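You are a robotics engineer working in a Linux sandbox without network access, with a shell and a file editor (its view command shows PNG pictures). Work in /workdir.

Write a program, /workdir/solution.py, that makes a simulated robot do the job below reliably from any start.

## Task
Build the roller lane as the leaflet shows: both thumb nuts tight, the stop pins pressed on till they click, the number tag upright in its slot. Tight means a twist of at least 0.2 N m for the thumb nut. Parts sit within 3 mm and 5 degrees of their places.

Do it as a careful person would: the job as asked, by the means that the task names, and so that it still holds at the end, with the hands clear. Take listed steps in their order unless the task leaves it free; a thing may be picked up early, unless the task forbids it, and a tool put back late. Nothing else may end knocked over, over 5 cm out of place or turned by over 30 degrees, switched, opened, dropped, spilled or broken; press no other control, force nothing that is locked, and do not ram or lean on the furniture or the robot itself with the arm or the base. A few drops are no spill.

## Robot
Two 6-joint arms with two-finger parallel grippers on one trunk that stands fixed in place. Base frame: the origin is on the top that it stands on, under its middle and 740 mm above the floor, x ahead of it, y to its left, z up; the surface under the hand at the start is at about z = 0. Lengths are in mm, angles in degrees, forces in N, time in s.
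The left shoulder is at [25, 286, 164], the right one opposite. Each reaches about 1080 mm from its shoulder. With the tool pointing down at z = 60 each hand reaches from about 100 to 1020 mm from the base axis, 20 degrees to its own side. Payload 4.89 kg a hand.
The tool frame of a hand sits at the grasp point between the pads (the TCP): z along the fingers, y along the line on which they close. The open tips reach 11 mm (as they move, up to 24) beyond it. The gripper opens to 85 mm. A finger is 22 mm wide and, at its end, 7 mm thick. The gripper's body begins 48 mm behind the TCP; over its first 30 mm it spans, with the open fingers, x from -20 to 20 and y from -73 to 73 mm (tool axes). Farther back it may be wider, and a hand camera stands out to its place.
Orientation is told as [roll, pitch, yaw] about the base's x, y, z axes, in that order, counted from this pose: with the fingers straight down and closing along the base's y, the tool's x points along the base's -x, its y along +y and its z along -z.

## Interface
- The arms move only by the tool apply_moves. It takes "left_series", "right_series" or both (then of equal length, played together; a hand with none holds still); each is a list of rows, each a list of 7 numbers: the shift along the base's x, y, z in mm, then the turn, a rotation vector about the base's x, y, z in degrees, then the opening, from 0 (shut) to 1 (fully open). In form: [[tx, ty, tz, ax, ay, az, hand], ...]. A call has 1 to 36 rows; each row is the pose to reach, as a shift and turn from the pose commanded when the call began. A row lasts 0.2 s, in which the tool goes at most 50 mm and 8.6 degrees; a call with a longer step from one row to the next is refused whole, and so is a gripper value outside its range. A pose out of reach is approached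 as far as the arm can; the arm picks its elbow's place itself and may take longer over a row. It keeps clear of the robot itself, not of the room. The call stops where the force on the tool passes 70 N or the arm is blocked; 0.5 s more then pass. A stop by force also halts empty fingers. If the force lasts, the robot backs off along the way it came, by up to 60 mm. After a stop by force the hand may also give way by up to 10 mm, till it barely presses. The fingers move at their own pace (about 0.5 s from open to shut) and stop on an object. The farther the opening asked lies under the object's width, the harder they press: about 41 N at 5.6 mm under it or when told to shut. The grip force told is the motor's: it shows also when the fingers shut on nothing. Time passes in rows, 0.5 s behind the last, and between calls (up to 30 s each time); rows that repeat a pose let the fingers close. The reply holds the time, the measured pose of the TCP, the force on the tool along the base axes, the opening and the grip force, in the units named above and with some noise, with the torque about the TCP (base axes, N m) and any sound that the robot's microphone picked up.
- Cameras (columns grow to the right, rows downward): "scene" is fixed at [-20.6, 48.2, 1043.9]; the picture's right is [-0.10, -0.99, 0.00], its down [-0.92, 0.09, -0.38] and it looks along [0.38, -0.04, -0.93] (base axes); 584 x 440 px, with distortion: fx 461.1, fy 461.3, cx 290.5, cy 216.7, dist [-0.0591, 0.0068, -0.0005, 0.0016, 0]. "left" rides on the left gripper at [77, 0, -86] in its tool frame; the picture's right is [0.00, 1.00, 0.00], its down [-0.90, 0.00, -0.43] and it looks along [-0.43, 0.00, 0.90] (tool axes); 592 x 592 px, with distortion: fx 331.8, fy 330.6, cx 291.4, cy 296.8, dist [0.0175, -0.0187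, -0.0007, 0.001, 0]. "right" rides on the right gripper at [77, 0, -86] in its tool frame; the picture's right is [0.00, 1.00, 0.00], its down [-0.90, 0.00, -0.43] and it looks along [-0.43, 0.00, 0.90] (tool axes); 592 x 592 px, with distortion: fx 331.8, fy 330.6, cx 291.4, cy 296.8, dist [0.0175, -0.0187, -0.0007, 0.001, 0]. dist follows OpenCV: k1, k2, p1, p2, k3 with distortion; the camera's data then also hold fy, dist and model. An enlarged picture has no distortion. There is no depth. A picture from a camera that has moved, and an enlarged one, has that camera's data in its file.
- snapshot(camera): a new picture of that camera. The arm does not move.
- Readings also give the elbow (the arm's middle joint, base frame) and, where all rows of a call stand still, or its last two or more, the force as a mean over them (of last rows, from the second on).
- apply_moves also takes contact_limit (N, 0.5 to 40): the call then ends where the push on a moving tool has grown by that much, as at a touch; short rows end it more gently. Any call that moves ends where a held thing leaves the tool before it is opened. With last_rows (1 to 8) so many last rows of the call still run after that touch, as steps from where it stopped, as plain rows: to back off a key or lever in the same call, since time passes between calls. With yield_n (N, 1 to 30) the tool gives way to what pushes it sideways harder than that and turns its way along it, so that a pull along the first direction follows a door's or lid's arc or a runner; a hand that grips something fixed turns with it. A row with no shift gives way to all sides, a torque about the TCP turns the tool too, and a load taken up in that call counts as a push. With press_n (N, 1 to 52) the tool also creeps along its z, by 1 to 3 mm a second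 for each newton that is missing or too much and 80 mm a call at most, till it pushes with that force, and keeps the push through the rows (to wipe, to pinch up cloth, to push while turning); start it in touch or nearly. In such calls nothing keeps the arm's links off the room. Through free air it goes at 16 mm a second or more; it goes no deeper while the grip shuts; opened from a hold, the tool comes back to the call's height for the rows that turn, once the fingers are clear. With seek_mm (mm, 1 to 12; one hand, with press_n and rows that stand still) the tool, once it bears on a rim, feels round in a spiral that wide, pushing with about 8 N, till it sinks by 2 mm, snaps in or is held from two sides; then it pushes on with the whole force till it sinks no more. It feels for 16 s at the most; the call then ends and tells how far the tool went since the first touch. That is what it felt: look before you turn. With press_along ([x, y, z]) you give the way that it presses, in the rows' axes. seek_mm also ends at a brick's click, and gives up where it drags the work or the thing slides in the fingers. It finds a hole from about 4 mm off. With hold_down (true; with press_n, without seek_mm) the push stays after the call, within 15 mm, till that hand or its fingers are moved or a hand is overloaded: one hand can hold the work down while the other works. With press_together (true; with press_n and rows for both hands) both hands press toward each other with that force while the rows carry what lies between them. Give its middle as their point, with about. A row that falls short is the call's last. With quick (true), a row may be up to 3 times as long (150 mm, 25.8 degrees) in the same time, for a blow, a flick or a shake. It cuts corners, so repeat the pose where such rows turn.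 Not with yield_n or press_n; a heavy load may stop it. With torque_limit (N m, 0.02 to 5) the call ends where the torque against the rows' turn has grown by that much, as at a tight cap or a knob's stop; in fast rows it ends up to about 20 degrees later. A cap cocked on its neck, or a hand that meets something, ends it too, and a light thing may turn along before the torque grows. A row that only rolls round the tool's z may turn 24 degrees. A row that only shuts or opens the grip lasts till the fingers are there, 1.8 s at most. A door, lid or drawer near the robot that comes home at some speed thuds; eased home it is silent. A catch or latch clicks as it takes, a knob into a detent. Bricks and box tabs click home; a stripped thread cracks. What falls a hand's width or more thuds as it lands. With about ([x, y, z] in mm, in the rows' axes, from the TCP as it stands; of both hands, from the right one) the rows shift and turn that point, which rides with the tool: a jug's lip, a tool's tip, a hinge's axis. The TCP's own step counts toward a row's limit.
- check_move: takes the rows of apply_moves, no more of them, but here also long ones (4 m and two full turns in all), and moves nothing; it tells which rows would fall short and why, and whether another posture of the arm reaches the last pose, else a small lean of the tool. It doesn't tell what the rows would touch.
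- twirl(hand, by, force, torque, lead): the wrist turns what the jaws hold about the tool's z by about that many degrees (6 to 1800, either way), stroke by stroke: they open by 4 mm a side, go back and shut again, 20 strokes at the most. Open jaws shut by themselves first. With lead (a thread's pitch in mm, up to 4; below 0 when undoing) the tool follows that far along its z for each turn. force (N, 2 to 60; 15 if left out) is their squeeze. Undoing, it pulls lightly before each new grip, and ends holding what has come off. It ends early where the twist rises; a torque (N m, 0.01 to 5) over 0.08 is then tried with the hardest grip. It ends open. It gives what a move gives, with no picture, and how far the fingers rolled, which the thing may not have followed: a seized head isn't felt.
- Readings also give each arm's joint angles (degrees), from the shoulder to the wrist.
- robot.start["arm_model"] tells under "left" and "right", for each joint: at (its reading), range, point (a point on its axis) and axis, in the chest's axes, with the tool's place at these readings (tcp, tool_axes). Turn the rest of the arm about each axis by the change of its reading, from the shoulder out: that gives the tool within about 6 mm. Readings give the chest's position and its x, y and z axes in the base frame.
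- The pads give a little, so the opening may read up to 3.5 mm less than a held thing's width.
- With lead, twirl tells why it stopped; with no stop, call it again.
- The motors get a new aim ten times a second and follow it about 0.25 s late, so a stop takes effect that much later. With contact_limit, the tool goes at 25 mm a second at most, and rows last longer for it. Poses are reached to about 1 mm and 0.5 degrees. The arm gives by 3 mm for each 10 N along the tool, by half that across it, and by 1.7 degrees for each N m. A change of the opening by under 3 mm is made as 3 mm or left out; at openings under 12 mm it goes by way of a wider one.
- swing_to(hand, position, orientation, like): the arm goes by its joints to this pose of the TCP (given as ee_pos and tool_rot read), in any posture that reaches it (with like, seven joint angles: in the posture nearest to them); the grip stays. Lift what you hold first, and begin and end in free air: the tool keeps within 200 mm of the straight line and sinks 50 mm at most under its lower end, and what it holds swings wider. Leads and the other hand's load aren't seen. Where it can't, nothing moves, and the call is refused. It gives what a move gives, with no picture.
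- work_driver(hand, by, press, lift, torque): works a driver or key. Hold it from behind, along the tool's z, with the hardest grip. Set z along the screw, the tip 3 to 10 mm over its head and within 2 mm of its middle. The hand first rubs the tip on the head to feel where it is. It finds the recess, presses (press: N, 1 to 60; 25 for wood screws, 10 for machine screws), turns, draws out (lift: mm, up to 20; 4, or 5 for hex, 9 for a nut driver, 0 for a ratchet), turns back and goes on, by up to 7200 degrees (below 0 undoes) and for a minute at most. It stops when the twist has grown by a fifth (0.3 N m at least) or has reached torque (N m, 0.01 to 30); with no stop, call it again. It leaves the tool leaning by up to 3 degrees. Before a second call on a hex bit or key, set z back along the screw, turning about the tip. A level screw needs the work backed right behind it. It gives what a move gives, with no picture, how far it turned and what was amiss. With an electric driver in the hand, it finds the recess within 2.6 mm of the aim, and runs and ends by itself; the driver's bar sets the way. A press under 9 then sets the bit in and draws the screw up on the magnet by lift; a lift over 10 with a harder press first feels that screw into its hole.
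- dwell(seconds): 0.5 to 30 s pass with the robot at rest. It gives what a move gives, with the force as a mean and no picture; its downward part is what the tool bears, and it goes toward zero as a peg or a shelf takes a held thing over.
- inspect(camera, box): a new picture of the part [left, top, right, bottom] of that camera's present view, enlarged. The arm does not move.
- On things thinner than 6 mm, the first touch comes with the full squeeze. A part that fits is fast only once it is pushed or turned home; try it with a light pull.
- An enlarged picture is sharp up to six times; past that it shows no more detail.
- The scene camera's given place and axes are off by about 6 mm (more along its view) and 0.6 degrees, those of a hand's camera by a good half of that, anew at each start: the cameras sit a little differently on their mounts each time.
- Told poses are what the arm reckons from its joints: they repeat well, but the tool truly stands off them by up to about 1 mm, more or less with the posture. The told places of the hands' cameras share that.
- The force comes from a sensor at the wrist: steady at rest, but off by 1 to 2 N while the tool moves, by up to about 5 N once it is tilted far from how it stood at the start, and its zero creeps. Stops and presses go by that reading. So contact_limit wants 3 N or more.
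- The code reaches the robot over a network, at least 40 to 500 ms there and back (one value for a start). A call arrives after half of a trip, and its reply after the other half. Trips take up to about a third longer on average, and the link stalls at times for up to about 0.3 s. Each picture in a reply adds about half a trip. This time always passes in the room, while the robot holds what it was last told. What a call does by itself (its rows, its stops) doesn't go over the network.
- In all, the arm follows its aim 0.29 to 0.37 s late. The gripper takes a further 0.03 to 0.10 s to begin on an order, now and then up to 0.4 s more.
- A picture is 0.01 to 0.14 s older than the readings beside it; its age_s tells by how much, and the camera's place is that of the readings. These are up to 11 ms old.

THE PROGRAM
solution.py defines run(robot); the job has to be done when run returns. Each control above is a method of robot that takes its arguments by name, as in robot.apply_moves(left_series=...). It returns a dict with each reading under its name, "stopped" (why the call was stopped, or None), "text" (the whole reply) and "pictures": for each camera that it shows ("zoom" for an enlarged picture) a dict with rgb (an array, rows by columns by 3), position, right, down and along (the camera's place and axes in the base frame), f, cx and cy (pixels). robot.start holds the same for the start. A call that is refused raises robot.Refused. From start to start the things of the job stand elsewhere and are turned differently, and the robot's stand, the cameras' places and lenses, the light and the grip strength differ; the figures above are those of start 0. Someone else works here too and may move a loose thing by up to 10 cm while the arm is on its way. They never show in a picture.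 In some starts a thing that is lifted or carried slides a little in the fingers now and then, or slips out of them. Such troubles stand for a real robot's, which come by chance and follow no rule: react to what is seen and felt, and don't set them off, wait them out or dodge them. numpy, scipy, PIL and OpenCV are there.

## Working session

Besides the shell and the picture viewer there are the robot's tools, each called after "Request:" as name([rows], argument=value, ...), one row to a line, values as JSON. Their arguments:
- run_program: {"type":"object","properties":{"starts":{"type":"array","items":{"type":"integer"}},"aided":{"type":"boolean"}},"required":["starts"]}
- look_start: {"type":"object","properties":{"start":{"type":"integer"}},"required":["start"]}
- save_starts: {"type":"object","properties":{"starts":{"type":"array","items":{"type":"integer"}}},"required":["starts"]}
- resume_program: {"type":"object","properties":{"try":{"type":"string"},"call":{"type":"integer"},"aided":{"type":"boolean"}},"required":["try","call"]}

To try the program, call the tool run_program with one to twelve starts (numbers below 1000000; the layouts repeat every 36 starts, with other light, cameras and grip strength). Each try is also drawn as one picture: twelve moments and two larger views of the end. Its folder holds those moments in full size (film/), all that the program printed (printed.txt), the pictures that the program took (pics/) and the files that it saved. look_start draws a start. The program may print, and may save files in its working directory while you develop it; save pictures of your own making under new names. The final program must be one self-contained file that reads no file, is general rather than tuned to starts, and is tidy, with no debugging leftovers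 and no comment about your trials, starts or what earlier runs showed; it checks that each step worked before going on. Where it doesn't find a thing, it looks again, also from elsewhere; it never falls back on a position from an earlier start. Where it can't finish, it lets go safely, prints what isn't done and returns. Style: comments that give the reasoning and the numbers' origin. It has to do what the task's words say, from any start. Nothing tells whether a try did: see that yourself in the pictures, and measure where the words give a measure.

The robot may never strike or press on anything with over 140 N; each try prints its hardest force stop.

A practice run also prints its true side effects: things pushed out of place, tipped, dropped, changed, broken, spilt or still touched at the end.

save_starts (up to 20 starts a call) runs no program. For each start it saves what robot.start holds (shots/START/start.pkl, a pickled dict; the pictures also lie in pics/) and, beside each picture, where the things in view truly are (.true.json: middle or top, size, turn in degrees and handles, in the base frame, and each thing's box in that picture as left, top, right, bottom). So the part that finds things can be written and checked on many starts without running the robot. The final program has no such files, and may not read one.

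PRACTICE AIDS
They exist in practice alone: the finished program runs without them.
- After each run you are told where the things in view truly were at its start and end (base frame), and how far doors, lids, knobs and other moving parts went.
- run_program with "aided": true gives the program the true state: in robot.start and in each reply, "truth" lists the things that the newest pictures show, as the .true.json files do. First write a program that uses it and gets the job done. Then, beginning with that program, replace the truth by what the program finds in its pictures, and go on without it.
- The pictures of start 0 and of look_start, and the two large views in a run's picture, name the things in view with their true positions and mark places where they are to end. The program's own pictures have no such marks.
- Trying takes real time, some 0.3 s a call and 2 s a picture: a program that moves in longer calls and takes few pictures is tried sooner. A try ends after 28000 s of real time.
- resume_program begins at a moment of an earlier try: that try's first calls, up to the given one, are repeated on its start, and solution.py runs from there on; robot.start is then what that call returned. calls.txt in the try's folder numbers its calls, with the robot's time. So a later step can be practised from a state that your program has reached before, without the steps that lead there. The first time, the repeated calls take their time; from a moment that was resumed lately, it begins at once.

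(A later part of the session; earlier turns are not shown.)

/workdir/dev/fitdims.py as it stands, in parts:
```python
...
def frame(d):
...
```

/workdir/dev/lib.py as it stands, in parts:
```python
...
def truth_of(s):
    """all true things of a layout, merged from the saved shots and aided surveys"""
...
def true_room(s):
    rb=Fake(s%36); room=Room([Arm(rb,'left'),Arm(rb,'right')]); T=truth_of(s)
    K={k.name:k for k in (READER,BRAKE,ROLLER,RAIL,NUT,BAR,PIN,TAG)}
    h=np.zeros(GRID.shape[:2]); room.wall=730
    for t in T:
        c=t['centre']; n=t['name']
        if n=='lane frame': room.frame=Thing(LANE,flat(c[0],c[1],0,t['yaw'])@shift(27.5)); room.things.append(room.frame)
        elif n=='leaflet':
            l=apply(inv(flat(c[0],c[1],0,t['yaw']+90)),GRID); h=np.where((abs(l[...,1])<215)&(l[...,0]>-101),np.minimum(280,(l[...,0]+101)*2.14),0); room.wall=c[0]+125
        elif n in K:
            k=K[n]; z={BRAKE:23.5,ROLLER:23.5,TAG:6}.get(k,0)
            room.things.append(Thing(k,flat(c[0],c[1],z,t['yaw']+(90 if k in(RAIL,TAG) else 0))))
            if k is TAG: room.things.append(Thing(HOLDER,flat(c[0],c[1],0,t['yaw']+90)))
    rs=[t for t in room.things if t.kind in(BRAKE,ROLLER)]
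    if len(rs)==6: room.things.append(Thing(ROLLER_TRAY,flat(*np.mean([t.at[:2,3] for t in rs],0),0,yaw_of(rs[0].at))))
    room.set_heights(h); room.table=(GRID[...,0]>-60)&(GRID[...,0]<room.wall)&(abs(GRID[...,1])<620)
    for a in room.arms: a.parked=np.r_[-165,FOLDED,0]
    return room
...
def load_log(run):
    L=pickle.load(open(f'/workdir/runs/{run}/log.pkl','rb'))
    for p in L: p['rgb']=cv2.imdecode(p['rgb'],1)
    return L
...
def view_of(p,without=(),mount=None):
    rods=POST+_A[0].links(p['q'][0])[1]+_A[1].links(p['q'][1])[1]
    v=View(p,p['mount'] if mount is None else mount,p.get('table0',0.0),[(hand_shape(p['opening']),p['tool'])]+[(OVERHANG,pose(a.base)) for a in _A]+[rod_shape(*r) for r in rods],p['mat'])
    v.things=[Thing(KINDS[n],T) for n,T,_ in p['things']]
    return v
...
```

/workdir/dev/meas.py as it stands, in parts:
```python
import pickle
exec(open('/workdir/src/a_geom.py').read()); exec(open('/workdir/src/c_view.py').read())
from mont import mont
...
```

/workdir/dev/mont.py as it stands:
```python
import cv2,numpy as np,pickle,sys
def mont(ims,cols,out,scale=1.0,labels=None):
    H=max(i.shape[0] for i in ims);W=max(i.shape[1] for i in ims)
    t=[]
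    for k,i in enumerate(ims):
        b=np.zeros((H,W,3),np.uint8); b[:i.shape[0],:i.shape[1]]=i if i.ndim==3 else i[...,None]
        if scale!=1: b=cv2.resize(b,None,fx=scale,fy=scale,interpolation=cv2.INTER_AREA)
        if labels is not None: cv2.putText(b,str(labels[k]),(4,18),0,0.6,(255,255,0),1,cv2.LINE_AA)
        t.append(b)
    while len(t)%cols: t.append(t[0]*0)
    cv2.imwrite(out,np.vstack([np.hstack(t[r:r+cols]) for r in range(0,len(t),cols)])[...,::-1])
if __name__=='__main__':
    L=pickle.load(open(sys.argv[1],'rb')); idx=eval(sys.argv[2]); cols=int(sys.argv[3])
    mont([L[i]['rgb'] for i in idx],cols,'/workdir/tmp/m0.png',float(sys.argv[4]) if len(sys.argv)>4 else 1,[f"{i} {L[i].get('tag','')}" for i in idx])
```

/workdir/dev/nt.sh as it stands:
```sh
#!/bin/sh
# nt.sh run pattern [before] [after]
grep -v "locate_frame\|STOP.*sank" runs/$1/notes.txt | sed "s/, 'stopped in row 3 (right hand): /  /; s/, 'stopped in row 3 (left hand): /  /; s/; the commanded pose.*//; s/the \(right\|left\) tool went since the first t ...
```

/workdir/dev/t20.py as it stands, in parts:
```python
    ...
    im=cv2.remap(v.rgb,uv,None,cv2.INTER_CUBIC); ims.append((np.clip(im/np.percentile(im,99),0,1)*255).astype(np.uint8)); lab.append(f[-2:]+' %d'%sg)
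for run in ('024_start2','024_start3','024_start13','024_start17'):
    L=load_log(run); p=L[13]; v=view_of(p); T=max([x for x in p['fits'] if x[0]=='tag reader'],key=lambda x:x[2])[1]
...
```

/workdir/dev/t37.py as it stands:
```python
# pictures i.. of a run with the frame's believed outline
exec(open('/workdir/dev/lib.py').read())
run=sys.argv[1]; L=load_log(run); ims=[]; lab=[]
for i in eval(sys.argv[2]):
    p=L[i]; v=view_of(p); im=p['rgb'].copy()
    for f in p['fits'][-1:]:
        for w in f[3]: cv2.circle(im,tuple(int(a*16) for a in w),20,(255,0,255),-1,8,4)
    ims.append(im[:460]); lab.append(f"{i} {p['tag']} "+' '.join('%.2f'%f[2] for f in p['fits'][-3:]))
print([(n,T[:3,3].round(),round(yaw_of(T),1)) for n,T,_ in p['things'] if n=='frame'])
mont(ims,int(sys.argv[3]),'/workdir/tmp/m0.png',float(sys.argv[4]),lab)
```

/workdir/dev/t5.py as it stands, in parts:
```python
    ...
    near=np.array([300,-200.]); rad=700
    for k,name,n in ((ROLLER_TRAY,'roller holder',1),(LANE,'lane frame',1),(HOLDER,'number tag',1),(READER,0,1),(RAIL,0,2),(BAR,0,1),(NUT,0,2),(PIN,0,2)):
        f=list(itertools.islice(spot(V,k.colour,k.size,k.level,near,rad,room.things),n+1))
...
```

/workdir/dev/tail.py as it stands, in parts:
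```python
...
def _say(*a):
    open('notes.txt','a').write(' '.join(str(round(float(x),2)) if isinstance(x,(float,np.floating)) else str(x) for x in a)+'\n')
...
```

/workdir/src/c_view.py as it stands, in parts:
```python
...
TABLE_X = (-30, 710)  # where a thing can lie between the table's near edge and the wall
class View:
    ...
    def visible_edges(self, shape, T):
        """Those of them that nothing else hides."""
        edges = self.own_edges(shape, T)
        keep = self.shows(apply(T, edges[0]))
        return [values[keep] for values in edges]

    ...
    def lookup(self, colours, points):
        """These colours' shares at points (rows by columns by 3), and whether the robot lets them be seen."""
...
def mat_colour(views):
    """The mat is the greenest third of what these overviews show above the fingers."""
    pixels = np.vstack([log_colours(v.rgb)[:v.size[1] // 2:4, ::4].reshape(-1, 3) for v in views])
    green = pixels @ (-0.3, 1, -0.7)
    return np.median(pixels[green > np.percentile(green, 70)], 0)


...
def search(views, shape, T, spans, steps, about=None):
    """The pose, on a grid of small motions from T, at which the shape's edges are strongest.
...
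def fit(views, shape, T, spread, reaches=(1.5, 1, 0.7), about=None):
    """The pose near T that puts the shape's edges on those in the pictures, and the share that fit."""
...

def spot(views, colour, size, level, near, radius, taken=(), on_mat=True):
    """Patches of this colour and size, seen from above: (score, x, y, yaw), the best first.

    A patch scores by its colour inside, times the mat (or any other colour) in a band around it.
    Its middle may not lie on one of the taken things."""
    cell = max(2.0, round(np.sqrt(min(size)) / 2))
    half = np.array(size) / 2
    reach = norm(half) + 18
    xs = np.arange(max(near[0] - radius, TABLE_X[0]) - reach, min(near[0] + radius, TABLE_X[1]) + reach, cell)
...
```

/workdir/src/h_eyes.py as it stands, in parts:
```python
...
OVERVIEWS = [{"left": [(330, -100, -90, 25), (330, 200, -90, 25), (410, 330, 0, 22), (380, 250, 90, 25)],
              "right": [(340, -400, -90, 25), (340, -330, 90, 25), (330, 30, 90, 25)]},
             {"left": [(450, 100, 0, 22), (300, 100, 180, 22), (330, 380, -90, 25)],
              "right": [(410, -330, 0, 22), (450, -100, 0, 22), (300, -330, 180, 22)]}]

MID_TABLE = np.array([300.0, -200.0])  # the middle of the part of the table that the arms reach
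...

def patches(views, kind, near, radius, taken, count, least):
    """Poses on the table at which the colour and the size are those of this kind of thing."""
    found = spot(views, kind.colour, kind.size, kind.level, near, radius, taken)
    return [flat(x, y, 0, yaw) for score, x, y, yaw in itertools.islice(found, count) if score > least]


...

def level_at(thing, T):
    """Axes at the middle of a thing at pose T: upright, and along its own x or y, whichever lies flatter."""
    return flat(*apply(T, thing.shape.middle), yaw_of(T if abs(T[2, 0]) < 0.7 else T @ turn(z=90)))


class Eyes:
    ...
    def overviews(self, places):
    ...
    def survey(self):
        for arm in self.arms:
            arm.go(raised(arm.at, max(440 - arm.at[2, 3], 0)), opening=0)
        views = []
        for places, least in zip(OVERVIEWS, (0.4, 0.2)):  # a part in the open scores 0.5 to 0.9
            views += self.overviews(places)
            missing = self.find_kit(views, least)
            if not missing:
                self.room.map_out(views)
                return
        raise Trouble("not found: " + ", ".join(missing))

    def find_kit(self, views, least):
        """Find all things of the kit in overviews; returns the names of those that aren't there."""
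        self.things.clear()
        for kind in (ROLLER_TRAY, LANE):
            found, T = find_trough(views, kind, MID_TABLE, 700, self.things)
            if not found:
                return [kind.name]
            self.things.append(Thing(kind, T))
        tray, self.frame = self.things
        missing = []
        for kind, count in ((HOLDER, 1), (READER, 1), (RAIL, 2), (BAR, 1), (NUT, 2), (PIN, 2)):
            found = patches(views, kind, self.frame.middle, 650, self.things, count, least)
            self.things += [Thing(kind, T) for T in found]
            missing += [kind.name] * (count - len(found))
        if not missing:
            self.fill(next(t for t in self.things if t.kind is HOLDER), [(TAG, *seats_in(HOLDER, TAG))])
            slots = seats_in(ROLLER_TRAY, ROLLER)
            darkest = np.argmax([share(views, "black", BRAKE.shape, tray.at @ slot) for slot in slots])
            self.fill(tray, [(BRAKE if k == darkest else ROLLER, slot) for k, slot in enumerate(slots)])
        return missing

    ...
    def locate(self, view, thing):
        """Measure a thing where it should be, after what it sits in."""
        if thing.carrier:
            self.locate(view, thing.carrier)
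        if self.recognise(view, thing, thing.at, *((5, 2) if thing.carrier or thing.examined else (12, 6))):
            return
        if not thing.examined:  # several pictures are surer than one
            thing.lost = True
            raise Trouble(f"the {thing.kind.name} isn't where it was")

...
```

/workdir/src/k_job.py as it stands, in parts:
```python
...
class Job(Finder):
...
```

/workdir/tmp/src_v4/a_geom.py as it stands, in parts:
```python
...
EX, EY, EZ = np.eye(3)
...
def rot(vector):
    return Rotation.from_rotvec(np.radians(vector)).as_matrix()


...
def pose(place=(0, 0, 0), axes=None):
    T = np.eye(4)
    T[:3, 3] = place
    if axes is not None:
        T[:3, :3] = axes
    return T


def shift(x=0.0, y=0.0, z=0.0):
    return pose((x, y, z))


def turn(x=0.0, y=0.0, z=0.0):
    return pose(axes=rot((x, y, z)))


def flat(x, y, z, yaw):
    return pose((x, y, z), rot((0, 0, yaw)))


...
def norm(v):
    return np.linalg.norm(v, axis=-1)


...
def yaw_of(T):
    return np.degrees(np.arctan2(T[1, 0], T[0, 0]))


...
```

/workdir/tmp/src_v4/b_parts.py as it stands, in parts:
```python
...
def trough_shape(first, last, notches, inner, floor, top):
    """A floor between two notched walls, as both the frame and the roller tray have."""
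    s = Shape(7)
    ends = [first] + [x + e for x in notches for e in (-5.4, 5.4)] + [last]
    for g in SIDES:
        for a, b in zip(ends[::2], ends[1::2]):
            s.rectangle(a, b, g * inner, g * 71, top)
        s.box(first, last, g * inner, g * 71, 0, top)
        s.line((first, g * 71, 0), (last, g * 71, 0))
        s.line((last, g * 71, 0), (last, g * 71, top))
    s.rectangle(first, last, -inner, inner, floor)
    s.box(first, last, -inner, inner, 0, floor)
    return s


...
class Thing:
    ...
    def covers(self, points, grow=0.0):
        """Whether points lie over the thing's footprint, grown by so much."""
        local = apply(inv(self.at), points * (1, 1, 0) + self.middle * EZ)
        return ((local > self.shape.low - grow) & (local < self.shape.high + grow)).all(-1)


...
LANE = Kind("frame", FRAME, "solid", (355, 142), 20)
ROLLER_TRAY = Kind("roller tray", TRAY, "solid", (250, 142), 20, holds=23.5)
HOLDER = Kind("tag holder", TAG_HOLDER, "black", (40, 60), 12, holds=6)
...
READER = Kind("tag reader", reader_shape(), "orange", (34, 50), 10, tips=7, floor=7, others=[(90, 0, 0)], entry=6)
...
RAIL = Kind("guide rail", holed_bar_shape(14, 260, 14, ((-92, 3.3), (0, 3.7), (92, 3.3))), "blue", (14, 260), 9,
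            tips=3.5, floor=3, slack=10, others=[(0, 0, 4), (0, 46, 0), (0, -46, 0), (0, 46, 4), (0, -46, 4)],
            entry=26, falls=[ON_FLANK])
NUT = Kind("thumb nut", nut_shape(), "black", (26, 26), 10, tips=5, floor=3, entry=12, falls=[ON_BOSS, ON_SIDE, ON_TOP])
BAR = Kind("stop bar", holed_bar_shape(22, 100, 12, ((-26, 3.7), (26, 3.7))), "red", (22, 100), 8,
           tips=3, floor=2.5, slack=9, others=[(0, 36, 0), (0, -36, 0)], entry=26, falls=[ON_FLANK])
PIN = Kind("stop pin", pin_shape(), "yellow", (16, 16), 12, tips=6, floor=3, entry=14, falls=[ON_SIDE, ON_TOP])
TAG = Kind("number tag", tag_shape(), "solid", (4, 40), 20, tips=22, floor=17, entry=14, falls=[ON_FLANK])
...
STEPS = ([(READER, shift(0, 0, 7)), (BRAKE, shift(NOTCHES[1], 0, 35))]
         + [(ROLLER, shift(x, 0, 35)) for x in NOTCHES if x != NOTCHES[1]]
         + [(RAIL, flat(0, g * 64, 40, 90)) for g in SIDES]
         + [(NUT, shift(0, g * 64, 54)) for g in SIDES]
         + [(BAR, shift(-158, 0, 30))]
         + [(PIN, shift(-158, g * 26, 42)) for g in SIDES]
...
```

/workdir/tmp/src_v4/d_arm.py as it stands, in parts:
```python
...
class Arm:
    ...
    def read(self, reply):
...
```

View /workdir/tmp/m0.png

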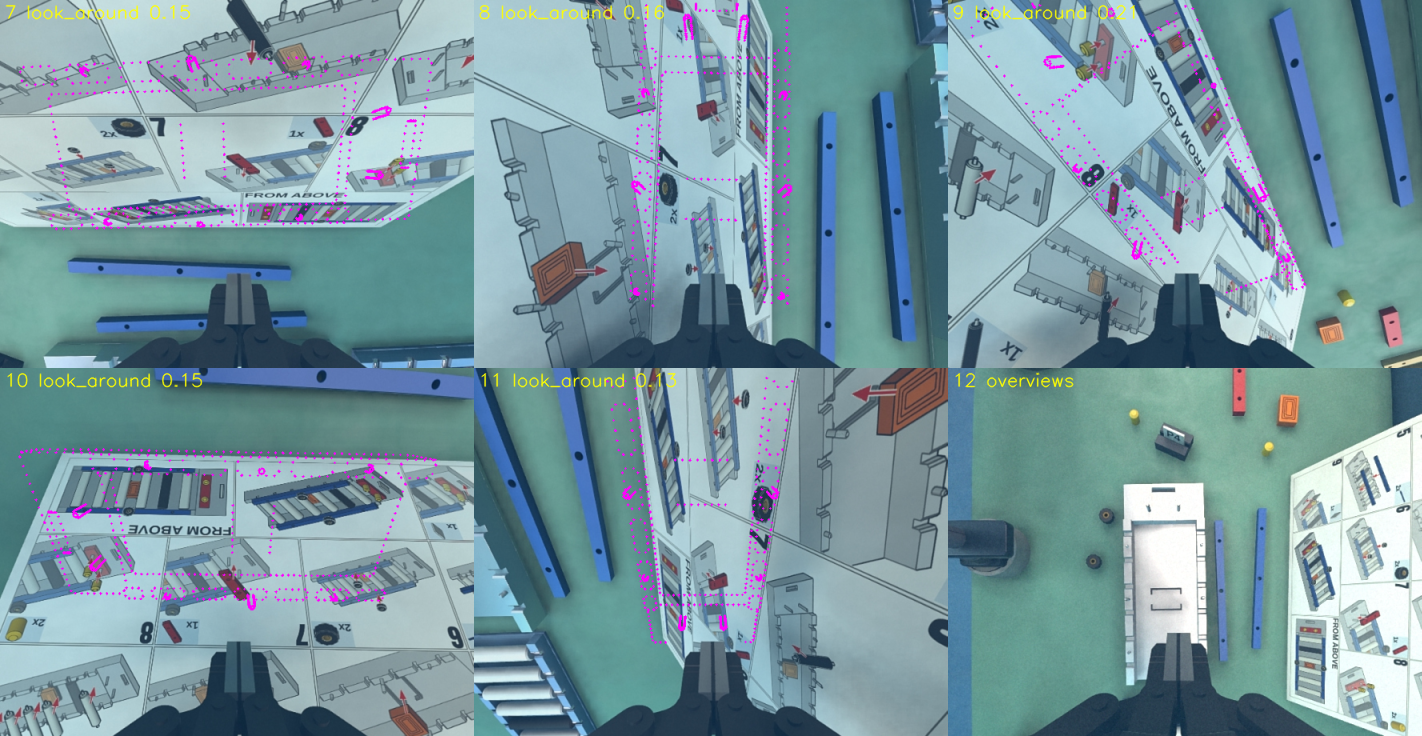

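```bash
cd /workdir && cat > dev/t38.py <<'E'
exec(open('/workdir/dev/lib.py').read())
for run in sys.argv[1:]:
    L=load_log(run); n=len(list(itertools.takewhile(lambda p:p['tag']=='overviews',L))); V=[view_of(p) for p in L[:n]]
    for h in ('left','right'):
        m=mat_colour([v for v,p in zip(V,L) if p['hand']==h])
        for v,p in zip(V,L):
            if p['hand']==h: v.mat=m
    th=[]; out=''
    for kind in (ROLLER_TRAY,LANE):
        c=[]
        for s,x,y,yaw in itertools.islice(spot(V,kind.colour,kind.size,kind.level,MID_TABLE,700,th),3):
            for a in ((0,180) if kind is LANE else (0,)):
                T=flat(x,y,0,yaw+a)@shift(27.5*(kind is LANE)); T,e=search(V,kind.shape,T,(12,12,0,0,0,3),(3,3,1,1,1,1)); qs=[]
                for v in V:
                    if len(v.visible_edges(kind.shape,T)[0])>0.25*len(kind.shape.points):
                        G,_=search([v],kind.shape,T,(8,8,12,0,0,1),(2,2,4,1,1,1)); qs.append(fit([v],kind.shape,G,(3,3,5,.5,.5,1),(3,2,1.5))[1])
                c.append((s,e,np.mean(sorted(qs)[-2:] or [0]),T))
        th.append(Thing(kind,max(c,key=lambda k:k[2])[3]))
        out+=' || '+' '.join('(%d,%d) %.2f %.2f q%.2f'%(*k[3][:2,3],*k[:3]) for k in sorted(c,key=lambda k:-k[2])[:3 if kind is LANE else 2])
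    print(run[-2:],out,flush=True)
E
(python3 dev/t38.py 031_start{34,23,26,27,28} 024_start{10,17} > tmp/a.txt 2>&1 & python3 dev/t38.py 031_start{29,30,31,33,35} 030_start{22,23} > tmp/b.txt 2>&1; wait); cat tmp/a.txt tmp/b.txt; python3 dev/t37.py 031_start23 "range(13,18)" 5 0.5
```

```text
34  || (297,-386) 0.80 0.42 q0.64 (306,-8) 0.60 0.33 q0.47 || (306,9) 0.50 0.22 q0.48 (598,-137) 0.47 0.22 q0.32 (301,70) 0.50 0.20 q0.25
23  || (308,-377) 0.88 0.45 q0.62 (312,51) 0.57 0.31 q0.49 || (313,0) 0.53 0.27 q0.44 (309,52) 0.53 0.22 q0.40 (517,135) 0.45 0.22 q0.31
26  || (234,-341) 0.85 0.50 q0.68 (246,90) 0.71 0.39 q0.44 || (247,9) 0.75 0.54 q0.82 (249,64) 0.75 0.28 q0.37 (517,42) 0.48 0.23 q0.30
27  || (266,-265) 0.82 0.53 q0.60 (210,126) 0.69 0.42 q0.41 || (214,100) 0.82 0.59 q0.77 (218,54) 0.82 0.31 q0.38 (538,-1) 0.49 0.23 q0.30
28  || (356,-401) 0.93 0.55 q0.62 (254,-58) 0.63 0.32 q0.38 || (223,22) 0.73 0.49 q0.72 (241,-19) 0.73 0.27 q0.37 (592,-40) 0.49 0.26 q0.29
10  || (327,-264) 0.82 0.50 q0.66 (219,143) 0.63 0.35 q0.41 || (213,117) 0.75 0.43 q0.76 (212,70) 0.75 0.25 q0.35 (594,120) 0.48 0.25 q0.30
17  || (246,-371) 0.89 0.44 q0.58 (198,39) 0.64 0.36 q0.37 || (201,-38) 0.72 0.45 q0.69 (202,7) 0.72 0.29 q0.35 (471,109) 0.47 0.26 q0.28
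29  || (289,-402) 0.87 0.46 q0.63 (237,33) 0.68 0.37 q0.40 || (242,-47) 0.79 0.49 q0.77 (239,7) 0.79 0.29 q0.38 (592,-41) 0.47 0.22 q0.28
30  || (228,-377) 0.86 0.56 q0.60 (477,78) 0.48 0.29 q0.38 || (201,-26) 0.75 0.61 q0.72 (202,19) 0.75 0.33 q0.35 (475,52) 0.47 0.28 q0.31
31  || (361,-356) 0.90 0.52 q0.61 (303,-62) 0.68 0.38 q0.54 || (300,-35) 0.75 0.43 q0.75 (307,16) 0.75 0.28 q0.40 (583,15) 0.47 0.22 q0.33
33  || (330,-383) 0.92 0.55 q0.60 (288,9) 0.70 0.37 q0.47 || (288,-65) 0.77 0.54 q0.72 (289,-19) 0.77 0.33 q0.39 (507,-692) 0.59 0.12 q0.16
35  || (425,-257) 0.89 0.45 q0.67 (600,195) 0.49 0.25 q0.35 || (180,80) 0.78 0.40 q0.73 (191,128) 0.78 0.23 q0.29 (598,126) 0.48 0.23 q0.29
22  || (267,-404) 0.91 0.48 q0.68 (315,42) 0.68 0.34 q0.46 || (319,-50) 0.77 0.42 q0.84 (315,1) 0.77 0.30 q0.40 (597,-8) 0.47 0.22 q0.34
23  || (308,-377) 0.88 0.45 q0.61 (312,51) 0.57 0.31 q0.47 || (313,3) 0.53 0.28 q0.50 (309,52) 0.53 0.23 q0.40 (510,193) 0.45 0.21 q0.29
[('frame', array([313.,   1.,   0.]), np.float64(-89.6))]
```

View /workdir/tmp/m0.png

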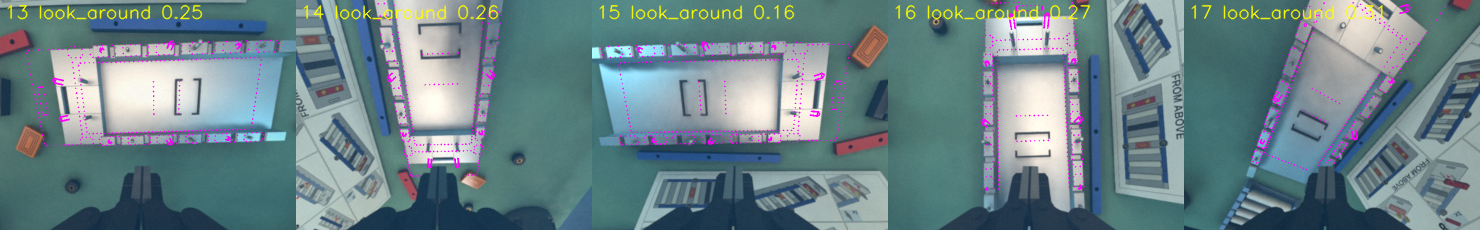

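```bash
cd /workdir && cat > dev/sub.py <<'E'
def sub(p,a,b):
    p='/workdir/'+p; s=open(p).read(); assert s.count(a)==1,(p,a,s.count(a)); open(p,'w').write(s.replace(a,b))
def between(p,a,b,new):
    p='/workdir/'+p; s=open(p).read(); i=s.index(a); j=s.index(b,i) if b else len(s); open(p,'w').write(s[:i]+new+s[j:])
E
python3 - <<'E'
exec(open('/workdir/dev/sub.py').read())
between('src/c_view.py','def spot(',None,'''def spot(views, colour, size, level, near, radius, taken):
    """Patches of this colour and size, seen from above: (score, x, y, yaw), the best first.

    A patch scores by its colour inside, times the mat in a band around it. The places of the
    things that are taken count as unseen."""
    cell = max(2.0, round(np.sqrt(min(size)) / 2))
    half = np.array(size) / 2
    reach = norm(half) + 18
    xs = np.arange(max(near[0] - radius, TABLE_X[0]) - reach, min(near[0] + radius, TABLE_X[1]) + reach, cell)
    ys = np.arange(near[1] - radius - reach, near[1] + radius + reach, cell)
    points = np.stack(np.meshgrid(xs, ys, [level], indexing="ij"), -1)[:, :, 0]
    maps = sum(view.lookup((colour, "mat"), points) for view in views)
    for thing in taken:
        maps[:, thing.covers(points, 4)] = 0
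    inner, outer, seen = maps / np.maximum(maps[2], 1)
    steps = np.arange(-round(reach / cell), round(reach / cell) + 1) * cell
    offsets = np.stack(np.meshgrid(steps, steps, indexing="ij"), -1)
    best, best_yaw = np.zeros(seen.shape), np.zeros(seen.shape)
    for yaw in [0] if size[0] == size[1] else np.arange(0, 180, min(10, 900 / max(size))):
        local = offsets @ rot((0, 0, yaw))[:2, :2]
        out = norm(local) - half[0] if size[0] == size[1] else (np.abs(local) - half).max(-1)
        score = 1.0
        for image, zone, most in ((inner, out < 0, 0.9), (outer, (out > 4) & (out < 14), 0.7)):
            kernel = zone.astype(np.float32) / zone.sum()
            # What no view shows counts neither way, as long as most is seen.
            score = score * cv2.filter2D(image, -1, kernel) / np.maximum(cv2.filter2D(seen, -1, kernel), most)
        best_yaw[score > best] = yaw
        best = np.maximum(best, score)
    best[norm(points[..., :2] - near[:2]) > radius] = 0
    best[(xs < TABLE_X[0]) | (xs > TABLE_X[1])] = 0
    while best.max() > 0.1:
        i, j = np.unravel_index(best.argmax(), best.shape)
        yield best[i, j], xs[i], ys[j], best_yaw[i, j]
        # Patches this near are the same one, as views disagree by up to 20 mm.
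        local = (points[..., :2] - (xs[i], ys[j])) @ rot((0, 0, best_yaw[i, j]))[:2, :2]
        best[(np.abs(local) < np.maximum(1.5 * half, 24)).all(-1)] = 0
''')
between('src/h_eyes.py','def patches(','def level_at','''def patches(views, kind, near, radius, taken, count):
    """(score, pose) for the places on the table whose colour and size best fit this kind of thing."""
    found = spot(views, kind.colour, kind.size, kind.level, near, radius, taken)
    return [(score, flat(x, y, 0, yaw)) for score, x, y, yaw in itertools.islice(found, count)]


def find_trough(views, kind, near, radius, taken):
    """(merit, pose) of the frame or the tray in overviews. A leaflet has the same size and many
    edges too, but only in the real thing do they fit sharply. Each view is fitted by itself, since
    the cameras may not be calibrated yet."""
    shape, found = kind.shape, [(0, None)]
    ways = [turn(z=angle) @ pose(-shape.middle * EX) for angle in ((0, 180) if kind is LANE else (0,))]
    for (score, patch), way in itertools.product(patches(views, kind, near, radius, taken, 3), ways):
        T, _ = search(views, shape, patch @ way, (12, 12, 0, 0, 0, 3), (3, 3, 1, 1, 1, 1))
        fits = [0, 0]
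        for view in views:
            if len(view.visible_edges(shape, T)[0]) > len(shape.points) / 4:
                guess, _ = search([view], shape, T, (8, 8, 12, 0, 0, 1), (2, 2, 4, 1, 1, 1))
                fits.append(fit([view], shape, guess, (3, 3, 5, 0.5, 0.5, 1), (3, 2, 1.5))[1])
        found.append(((score + np.mean(sorted(fits)[-2:])) / 2, fit(views, shape, T, (5, 5, 0, 0, 0, 2), (4, 3, 2))[0]))
    return max(found, key=lambda trough: trough[0])


''')
sub('src/h_eyes.py','''        for places, least in zip(OVERVIEWS, (0.4, 0.2)):  # a part in the open scores 0.5 to 0.9
''','''        # A part in the open scores 0.5 to 0.9. With all views taken, less will do.
        for places, least in zip(OVERVIEWS, (0.45, 0.2)):
''')
sub('src/h_eyes.py','''            found, T = find_trough(views, kind, MID_TABLE, 700, self.things)
            if not found:
''','''            merit, T = find_trough(views, kind, MID_TABLE, 700, self.things)
            if merit < least + 0.2:
''')
sub('src/h_eyes.py','''            found = patches(views, kind, self.frame.middle, 650, self.things, count, least)
''','''            found = [T for score, T in patches(views, kind, self.frame.middle, 650, self.things, count) if score > least]
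''')
E
grep -n "on_mat" src/*.py dev/t3[5-8].py; cat > dev/t39.py <<'E'
# replay the survey on the first overview set; compare with the poses at which things were picked
exec(open('/workdir/dev/lib.py').read())
for run in sys.argv[1:]:
    L=load_log(run); s=int(run.split('start')[1]); V=[view_of(p) for p in L[:7]]; t0=time.time()
    for h in ('left','right'):
        m=mat_colour([v for v,p in zip(V,L) if p['hand']==h])
        for v,p in zip(V,L):
            if p['hand']==h: v.mat=m
    TR=truth_of(s); th=[]; out=[]
    def err(k,c):
        d=[norm((c-t['centre'])[:2]) for t in TR if t['name']=={'frame':'lane frame','roller tray':'roller holder'}.get(k.name,k.name)]
        return '' if d and min(d)<9 else '(%d)'%min(d) if d else '(?)'
    for kind in (ROLLER_TRAY,LANE):
        q,T=find_trough(V,kind,MID_TABLE,700,th); th.append(Thing(kind,T)); out.append('%.2f'%q+(err(kind,th[-1].middle) if kind is LANE else ''))
    for kind,count in ((HOLDER,1),(READER,1),(RAIL,2),(BAR,1),(NUT,2),(PIN,2)):
        c=patches(V,kind,th[1].middle,650,th,count+1); th+=[Thing(kind,T) for _,T in c[:count]]
        out.append(kind.name.split()[-1][:3]+' %.2f'%c[count-1][0]+''.join(err(TAG if kind is HOLDER else kind,T[:3,3]) for _,T in c[:count])+'|'+''.join('%.2f'%x[0] for x in c[count:]))
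    print(s,' '.join(out),'%.0fs'%(time.time()-t0),flush=True)
E
(python3 dev/t39.py 031_start{34,23,26,27,28,29,30,31} 024_start{10,12,17,19} > tmp/a.txt 2>&1 & python3 dev/t39.py 031_start{33,35} 030_start{20,21,22,24,25} 029_start{1,4,7} 024_start{2,6} > tmp/b.txt 2>&1; wait); cat tmp/a.txt tmp/b.txt
```

```text
34 0.72 0.72 hol 0.75|0.37 rea 0.76|0.24 rai 0.44|0.20 bar 0.70|0.25 nut 0.52(?)(?)|0.34 pin 0.73(251)| 24s
23 0.75 0.71 hol 0.65|0.35 rea 0.64|0.27 rai 0.31(39)|0.16 bar 0.50|0.24 nut 0.64|0.34 pin 0.50(9)(9)| 24s
26 0.76 0.78 hol 0.83|0.36 rea 0.95|0.24 rai 0.77|0.22 bar 0.80|0.28 nut 0.68(242)|0.34 pin 0.83|0.13 26s
27 0.71 0.80 hol 0.86|0.43 rea 0.98|0.22 rai 0.81|0.22 bar 0.91|0.24 nut 0.77(182)|0.34 pin 0.94|0.12 23s
28 0.77 0.73 hol 0.79(?)|0.33 rea 0.81|0.23 rai 0.78|0.23 bar 0.83|0.25 nut 0.78|0.26 pin 0.89| 25s
29 0.75 0.78 hol 0.78|0.40 rea 0.84|0.23 rai 0.68|0.21 bar 0.80|0.24 nut 0.68|0.33 pin 0.76| 23s
30 0.73 0.74 hol 0.82|0.40 rea 0.92|0.25 rai 0.71|0.22 bar 0.84|0.24 nut 0.72(386)|0.34 pin 0.75|0.13 25s
31 0.76 0.75 hol 0.66|0.38 rea 0.67|0.21 rai 0.49|0.18 bar 0.70|0.23 nut 0.56|0.46 pin 0.48| 25s
10 0.74 0.75 hol 0.81|0.36 rea 0.88|0.26 rai 0.55|0.22 bar 0.80|0.24 nut 0.75|0.30 pin 0.70| 24s
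12 0.80 0.73 hol 0.74|0.44 rea 0.75|0.27 rai 0.53|0.17 bar 0.69|0.24 nut 0.56|0.30 pin 0.58|0.14 25s
17 0.73 0.70 hol 0.80|0.42 rea 0.92|0.23 rai 0.56|0.21 bar 0.71|0.25 nut 0.65|0.34 pin 0.89| 23s
19 0.73 0.71 hol 0.77|0.36 rea 0.87|0.21 rai 0.50|0.17 bar 0.75|0.23 nut 0.74|0.33 pin 0.62| 15s
33 0.76 0.75 hol 0.81|0.34 rea 0.90|0.24 rai 0.76|0.20 bar 0.85|0.25 nut 0.78|0.23 pin 0.85| 22s
35 0.78 0.76 hol 0.78|0.36 rea 0.81|0.21 rai 0.67|0.23 bar 0.81|0.25 nut 0.58|0.25 pin 0.82| 24s
20 0.79 0.71 hol 0.79|0.35 rea 0.79|0.24 rai 0.69|0.21 bar 0.77|0.24 nut 0.70|0.35 pin 0.77| 21s
21 0.80 0.75 hol 0.76|0.36 rea 0.83|0.24 rai 0.57|0.19 bar 0.81|0.25 nut 0.54|0.34 pin 0.66|0.12 21s
22 0.79 0.80 hol 0.65|0.36 rea 0.72|0.27 rai 0.55|0.22 bar 0.64|0.25 nut 0.63|0.42 pin 0.60| 24s
24 0.79 0.70 hol 0.77|0.40 rea 0.82|0.24 rai 0.63|0.20 bar 0.81|0.25 nut 0.75|0.27 pin 0.58| 25s
25 0.78 0.73 hol 0.80|0.38 rea 0.85(?)|0.25 rai 0.75|0.22 bar 0.74|0.25 nut 0.64|0.34 pin 0.62(269)|0.11 26s
1 0.78 0.74 hol 0.78|0.36 rea 0.81|0.23 rai 0.39|0.17 bar 0.73|0.24 nut 0.75|0.33 pin 0.65|0.12 24s
4 0.61 0.69 hol 0.74|0.32 rea 0.76|0.22 rai 0.78|0.24 bar 0.83|0.24 nut 0.82|0.31 pin 0.89| 22s
7 0.79 0.81 hol 0.75|0.44 rea 0.90|0.25 rai 0.73|0.22 bar 0.82|0.25 nut 0.81|0.36 pin 0.83| 26s
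Traceback (most recent call last):
  File "/workdir/dev/t39.py", line 17, in <module>
    out.append(kind.name.split()[-1][:3]+' %.2f'%c[count-1][0]+''.join(err(TAG if kind is HOLDER else kind,T[:3,3]) for _,T in c[:count])+'|'+''.join('%.2f'%x[0] for x in c[count:]))
                                                 ~^^^^^^^^^
IndexError: list index out of range
```

```bash
cd /workdir && python3 - <<'E'
exec(open('/workdir/dev/lib.py').read())
for run in ('024_start2','029_start4'):
    L=load_log(run); V=[view_of(p) for p in L[:7]]
    for h in ('left','right'):
        m=mat_colour([v for v,p in zip(V,L) if p['hand']==h])
        for v,p in zip(V,L):
            if p['hand']==h: v.mat=m
    print([(n,T[:2,3].round(),round(yaw_of(T))) for n,T,_ in L[8]['things'][:2]]); th=[]
    for kind in (ROLLER_TRAY,LANE):
        print([(round(s,2),T[:2,3].round(),round(yaw_of(T))) for s,T in patches(V,kind,MID_TABLE,700,th,3)])
        q,T=find_trough(V,kind,MID_TABLE,700,th); th.append(Thing(kind,T)); print(q,T[:2,3],yaw_of(T))
mont([v.rgb for v in V[4:7]],3,'/workdir/tmp/m0.png',0.7)
E
```

```text
[('roller tray', array([ 263., -690.]), 72), ('frame', array([ 297., -328.]), -88)]
[(np.float64(0.86), array([ 270., -666.]), 72), (np.float64(0.68), array([ 294., -228.]), 90), (np.float64(0.65), array([294., 414.]), 90)]
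0.5712902538476164 [ 293.83 -233.03] 91.02373570026137
[(np.float64(0.6), array([295., 397.]), 91), (np.float64(0.53), array([ 265., -683.]), 71), (np.float64(0.51), array([589., 427.]), 89)]
0.4324683571247067 [595.68 460.26] 90.40583868294301
[('roller tray', array([ 346., -542.]), 66), ('frame', array([ 135., -224.]), 160)]
[(np.float64(0.93), array([ 348., -534.]), 65), (np.float64(0.63), array([294., 498.]), 90), (np.float64(0.59), array([ 216., -258.]), 162)]
0.6133690026485394 [ 346.22 -542.1 ] 65.6514880133785
[(np.float64(0.7), array([ 163., -239.]), 162), (np.float64(0.59), array([295., 493.]), 91), (np.float64(0.5), array([ 571., -293.]), 89)]
0.6885038756563866 [ 135.15 -223.76] 160.1869995860994
```

```bash
cd /workdir && python3 - <<'E'
exec(open('/workdir/dev/sub.py').read())
sub('src/h_eyes.py','''        fits = [0, 0]
''','''        fits = []
''')
sub('src/h_eyes.py','''len(shape.points) / 4:''','''len(shape.points) / 6:''')
sub('src/h_eyes.py','''        found.append(((score + np.mean(sorted(fits)[-2:])) / 2, fit(views, shape, T, (5, 5, 0, 0, 0, 2), (4, 3, 2))[0]))
''','''        T, _ = fit(views, shape, T, (5, 5, 0, 0, 0, 2), (4, 3, 2))
        found.append(((score + np.mean(sorted(fits)[-2:] or 0)) / 2, T))
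''')
E
(python3 dev/t39.py 024_start{2,6,3,13,14,15} 031_start{34,23} > tmp/a.txt 2>&1 & python3 dev/t39.py 029_start4 014_start0 015_start{5,8} 031_start{31,35} > tmp/b.txt 2>&1; wait); cat tmp/a.txt tmp/b.txt | cut -c1-160
```

```text
2 0.64 0.76 hol 0.68|0.29 rea 0.75|0.23 rai 0.75|0.26 bar 0.74|0.25 nut 0.61|0.30 pin 0.61| 16s
6 0.78 0.71 hol 0.71|0.37 rea 0.59|0.20 rai 0.59|0.20 bar 0.84|0.23 nut 0.63|0.21 pin 0.55| 19s
3 0.75 0.82 hol 0.80|0.38 rea 0.95|0.25 rai 0.62|0.19 bar 0.87|0.26 nut 0.75|0.33 pin 0.86| 19s
13 0.77 0.81 hol 0.75|0.36 rea 0.72|0.29 rai 0.65|0.21 bar 0.58|0.23 nut 0.61|0.34 pin 0.50| 20s
14 0.70 0.77 hol 0.80|0.37 rea 0.86|0.23 rai 0.69|0.21 bar 0.88|0.24 nut 0.77|0.34 pin 0.93|0.14 20s
15 0.76 0.77 hol 0.82|0.34 rea 0.93|0.25 rai 0.81|0.21 bar 0.90|0.24 nut 0.66|0.33 pin 0.92| 15s
34 0.72 0.72 hol 0.75|0.37 rea 0.76|0.24 rai 0.44|0.20 bar 0.70|0.25 nut 0.52(?)(?)|0.34 pin 0.73(251)| 20s
23 0.75 0.71 hol 0.65|0.35 rea 0.64|0.27 rai 0.31(39)|0.16 bar 0.50|0.24 nut 0.64|0.34 pin 0.50(9)(9)| 19s
4 0.79 0.69 hol 0.74|0.32 rea 0.76|0.22 rai 0.78|0.24 bar 0.83|0.24 nut 0.82|0.31 pin 0.89| 18s
0 0.72 0.74 hol 0.75|0.37 rea 0.77|0.27 rai 0.59|0.17 bar 0.80|0.24 nut 0.54|0.34 pin 0.67| 16s
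5 0.72 0.69 hol 0.78|0.30 rea 0.84|0.21 rai 0.52|0.23 bar 0.82|0.24 nut 0.67|0.32 pin 0.84| 20s
8 0.81 0.82 hol 0.84|0.41 rea 0.89|0.24 rai 0.71|0.19 bar 0.88|0.24 nut 0.60|0.35 pin 0.85| 21s
31 0.76 0.75 hol 0.66|0.38 rea 0.67|0.21 rai 0.49|0.18 bar 0.70|0.23 nut 0.56|0.46 pin 0.48| 20s
35 0.79 0.76 hol 0.78|0.36 rea 0.81|0.21 rai 0.67|0.23 bar 0.81|0.25 nut 0.58|0.25 pin 0.82| 19s
```

```bash
cd /workdir && python3 - <<'E'
exec(open('/workdir/dev/sub.py').read())
sub('src/h_eyes.py','''        for kind in (ROLLER_TRAY, LANE):
            merit''','''        for kind in (LANE, ROLLER_TRAY):
            merit''')
sub('src/h_eyes.py','tray, self.frame = self.things','self.frame, tray = self.things')
sub('src/h_eyes.py','''"right": [(410, -330, 0, 22), (450, -100, 0, 22), (300, -330, 180, 22)]}]''','''"right": [(340, -560, -90, 25), (410, -330, 0, 22), (450, -100, 0, 22), (300, -330, 180, 22)]}]''')
sub('dev/t39.py','for kind in (ROLLER_TRAY,LANE):','for kind in (LANE,ROLLER_TRAY):')
sub('dev/t39.py','th[1].middle','th[0].middle')
E
(python3 dev/t39.py 024_start{2,6,3,17,19} 031_start{34,23,28} > tmp/a.txt 2>&1 & python3 dev/t39.py 029_start4 014_start0 015_start{5,8} 031_start{31,35} 030_start{24,22} > tmp/b.txt 2>&1; wait); cat tmp/a.txt tmp/b.txt | cut -c1-26 | paste - - - -;  python3 dev/t37.py 031_start23 "[73,77]" 2 1; grep -h "SHORT\|LEANT" runs/03[01]*/notes.txt | cut -c1-200
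```

```text
2 0.76 0.64 hol 0.68|0.29 	6 0.71 0.78 hol 0.71|0.37 	3 0.82 0.75 hol 0.80|0.38 	17 0.70 0.73 hol 0.80|0.42
19 0.71 0.73 hol 0.77|0.36	34 0.72 0.72 hol 0.75|0.37	23 0.71 0.75 hol 0.65|0.35	28 0.73 0.77 hol 0.79(?)|0
4 0.69 0.79 hol 0.74|0.32 	0 0.74 0.72 hol 0.75|0.37 	5 0.69 0.72 hol 0.78|0.30 	8 0.82 0.81 hol 0.84|0.41 
31 0.75 0.76 hol 0.66|0.38	35 0.76 0.79 hol 0.78|0.36	24 0.70 0.79 hol 0.77|0.40	22 0.80 0.79 hol 0.65|0.36
[('frame', array([313., -42.,  -0.]), np.float64(-88.5))]
   SHORT call 362 right rows 4 gap [13.   0.5] q [ 57.6  10.5 114.9 125.6  90.2  -0.8] goal q [ 57.65   9.6  113.63 123.24  90.3   -1.25] 
   SHORT call 380 right rows 4 gap [13.4  0.1] q [ 51.8  11.3 113.7 124.6  89.9  -6.8] goal q [ 51.79  10.25 112.66 122.39  89.86  -6.81] 
   SHORT call 354 right rows 4 gap [10.3  0.1] q [ 54.4   9.9 115.9 125.9  90.    2.6] goal q [ 54.36   9.09 115.   124.29  90.01   2.46] 
   SHORT call 372 right rows 4 gap [10.4  0.1] q [ 49.2  12.  113.4 125.2  90.   -3.2] goal q [ 49.25  11.15 112.52 123.57  90.01  -3.25] 
   SHORT call 368 right rows 4 gap [14.4  0. ] q [ 53.7  17.8 105.4 123.2  89.6   6.4] goal q [ 53.7   16.79 104.29 121.02  89.59   6.3 ] 
   SHORT call 386 right rows 4 gap [14.9  0.1] q [ 50.1  20.9 101.  121.8  90.5   3.6] goal q [ 50.09  19.82 100.02 119.81  90.5    3.49] 
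   SHORT call 370 right rows 4 gap [10.9  0.4] q [ 50.9  -2.7 130.  127.2  90.   -7.7] goal q [ 50.76  -3.8  129.16 125.64  89.86  -7.84] 
   SHORT call 388 right rows 4 gap [10.2  0. ] q [ 57.2  -4.6 131.8 127.2  90.   -1.3] goal q [ 57.26  -5.55 130.7  125.15  90.    -1.24] 
   SHORT call 370 left rows 4 gap [9.7 0.6] q [ 38.8 -15.1 139.6 124.   89.8  -3.1] goal q [ 39.06 -15.96 138.7  122.64  90.1   -2.84] 
   SHORT call 388 left rows 4 gap [9.5 0.2] q [ 34.4  -4.4 128.7 114.8  89.1   7.1] goal q [ 34.32  -4.91 127.68 113.02  89.01   6.92] 
   SHORT call 406 right rows 4 gap [14.9  0.3] q [ 57.3  16.7 110.4 134.9  96.7  40.5] goal q [ 57.16  15.26 109.46 132.81  96.4   40.27] 
   SHORT call 425 right rows 4 gap [13.8  0.3] q [ 52.4  18.9 107.3 134.8  95.2  35.7] goal q [ 52.32  17.69 106.37 132.8   95.    35.74] 
   SHORT call 382 left rows 4 gap [9.4 0.8] q [ 30.3 -24.  144.4 120.6  89.7   0.2] goal q [ 30.56 -24.92 143.63 119.61  90.01   0.46] 
   SHORT call 400 left rows 4 gap [8.4 0.5] q [ 24.4 -10.9 134.  113.4  88.4   8.9] goal q [ 24.54 -11.4  133.   111.76  88.81   9.1 ] 
   SHORT call 275 right rows 19 gap [4.2 0.6] q [ 54.2  19.5 107.9 127.   90.3 -71.8] goal q [ 53.64  19.39 108.04 127.24  89.94 -71.96] 
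   SHORT call 443 right rows 4 gap [9.4 0.1] q [ 43.4  -3.7 130.6 127.1  90.2  -6.3] goal q [ 43.37  -4.59 129.57 125.2   90.18  -6.33] 
   SHORT call 461 right rows 4 gap [12.8  0.2] q [ 48.5  -7.4 133.2 125.6  89.9  -0.9] goal q [ 48.3   -8.78 131.96 122.77  89.81  -1.1 ] 
   SHORT call 360 right rows 4 gap [9.9 0.5] q [ 31.1  -5.9 132.7 127.2  89.9   7.1] goal q [ 31.16  -6.94 131.85 125.74  89.8    7.26] 
   SHORT call 378 right rows 4 gap [9.5 0.2] q [ 32.6 -12.9 138.4 125.9  90.1  -5.7] goal q [ 32.62 -13.82 137.14 123.53  90.08  -5.78] 
   SHORT call 367 right rows 4 gap [11.1  0.4] q [ 60.3  14.9 110.3 125.6  90.4  -3.1] goal q [ 60.18  13.94 109.54 124.28  90.05  -3.21] 
   SHORT call 385 right rows 4 gap [10.8  0.6] q [ 58.5  15.4 112.2 135.3  95.8  39.3] goal q [ 58.68  14.38 111.66 134.09  96.29  39.41] 
   SHORT call 388 left rows 4 gap [13.3  0.3] q [ 42.8 -20.8 142.3 121.4  90.4  -3.2] goal q [ 42.55 -22.33 141.07 118.75  90.1   -3.55] 
   SHORT call 407 left rows 4 gap [9.5 0.1] q [ 35.9 -16.4 139.7 123.4  89.6   5.3] goal q [ 35.78 -17.11 138.66 121.51  89.49   5.28] 
   SHORT call 356 right rows 4 gap [11.2  0.5] q [ 55.3  19.9 103.2 122.8  90.2  -4.8] goal q [ 55.2   18.9  102.6  121.71  89.98  -5.  ] 
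   SHORT call 374 right rows 4 gap [12.8  0.5] q [ 51.2  22.4  99.9 122.6  90.2   7.2] goal q [ 51.06  21.39  99.17 121.26  89.99   7.06] 
   SHORT call 372 right rows 4 gap [14.3  0.1] q [ 54.1  15.1 109.2 124.2  90.2  -3.9] goal q [ 54.05  13.98 108.05 121.93  90.11  -4.05] 
   SHORT call 390 right rows 4 gap [13.8  0.1] q [ 49.7  17.5 106.  124.   90.1   5.8] goal q [ 49.67  16.38 104.89 121.67  90.14   5.87] 
   SHORT call 377 left rows 4 gap [12.1  0.3] q [ 17.9 -45.  151.  105.9  90.2  48.5] goal q [ 17.28 -46.22 149.51 103.37  89.93  47.88] 
   SHORT call 399 left rows 4 gap [11.8  0.2] q [  10.4  -10.7  132.9   92.8   85.  -170.2] goal q [  10.42  -11.66  131.73   90.56   84.93 -170.43] 
```

View /workdir/tmp/m0.png

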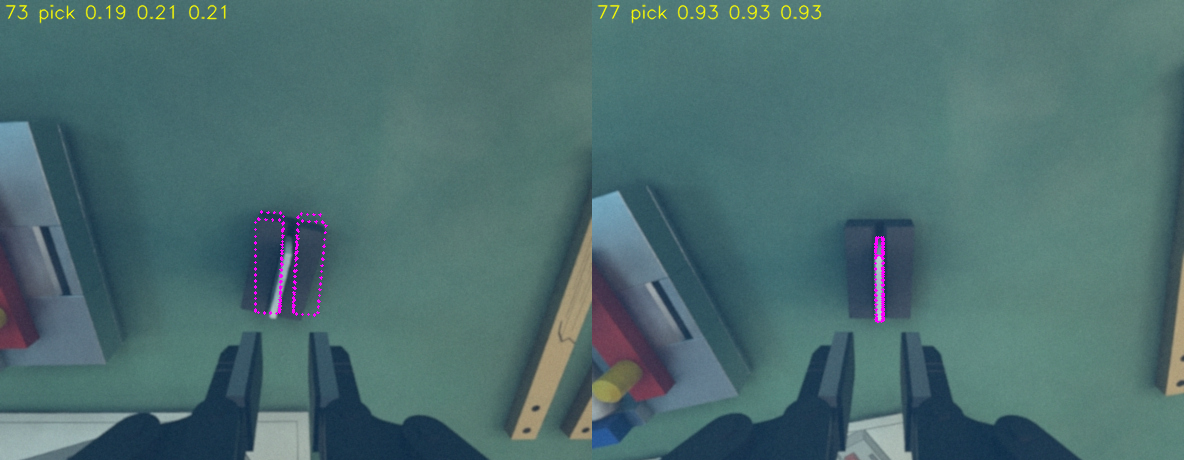

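```bash
cd /workdir && sed -i 's/else (12, 6))):/else (12, 12))):/' src/h_eyes.py && dev/nt.sh 031_start31 "press_on" 3 2 | head -16; grep -h "press_on" runs/03[01]*/notes.txt | sed 's/.*press_on//' | cut -c1-90 | sort | awk 'NR%4==0'; sed -n 352,358p runs/031_start31/calls.txt | cut -c1-150
cat > dev/x5.py <<'E'
# watch the press on a pin
STEPS[:]=[s for s in STEPS if s[0] in (BAR,PIN)]
_po=Job.press_on
def press_on(self):
    a=self.arm; _s=Arm.send
    def send(s,poses,opening=None,**k):
        z=s.aim[2,3]; r=_s(s,poses,opening,**k); _say('      z aim',z,'to',poses[-1][2,3],'at',s.at[2,3],'F',s.force,'open',s.opening,k,'|',s.robot.last['text'].split('chest axes')[1][60:].replace('\n',' | ')[:400]); return r
    Arm.send=send; self._undo=_s
    return _po(self)
Job.press_on=press_on
_put=Job.put
def put(self,*a):
    _put(self,*a)
    if hasattr(self,'_undo'): Arm.send=self._undo
Job.put=put
E
./build.sh x dev/x5.py
```

```text
  [349 882s] in_hand #49 [0.57, 0.57, 0.56] [-0.25  1.47  0.31  0.17  0.1  -0.3 ] 
  [352 888s] lower proud 1.52 off [-0.46  0.04] deg 0.56 touch 1N
   HEARD call 353 snap
  [353 892s] press_on None snap [-0.8 -4.1 28.9]
   SHORT call 356 right rows 4 gap [11.2  0.5] q [ 55.3  19.9 103.2 122.8  90.2  -4.8] goal q [ 55.2   18.9  102.6  121.71  89.98  -5.  ] 
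  [357 898s] put #50 [(0.76, array([0.1, 0.3, 0. , 0. ])), (0.76, array([0.1, 0.3, 0. , 0. ]))]
--
  [367 916s] in_hand #52 [0.56, 0.62, 0.65] [-0.34 -0.05 -0.12 -0.21  0.1   0.3 ] 
  [370 922s] lower proud 1.92 off [-0.21  0.21] deg 0.31 touch 1N
   HEARD call 371 snap
  [371 926s] press_on None snap [-2.5 -4.2 29.8]
   SHORT call 374 right rows 4 gap [12.8  0.5] q [ 51.2  22.4  99.9 122.6  90.2   7.2] goal q [ 51.06  21.39  99.17 121.26  89.99   7.06] 
  [375 932s] put #53 [(0.76, array([ 0.1,  0.4,  0.1, -0. ])), (0.76, array([ 0.1,  0.4,  0.1, -0. ]))]
 None snap [-0.8 -4.1 28.9]
 None snap [-1.8 -3.9 25.5]
 None snap [-2.6 -2.4 27.1]
 None snap [-3.5 -3.1 28. ]
 None snap [-3.9 -4.8 27.3]
 None snap [-5.1 -6.5 29.1]
 None snap [-7.1  8.6 25.9]
352 888.5 s apply_moves
353 892.4 s apply_moves
354 894.6 s apply_moves
355 895.9 s apply_moves
356 897.6 s apply_moves
357 897.9 s snapshot
358 900.8 s apply_moves
```

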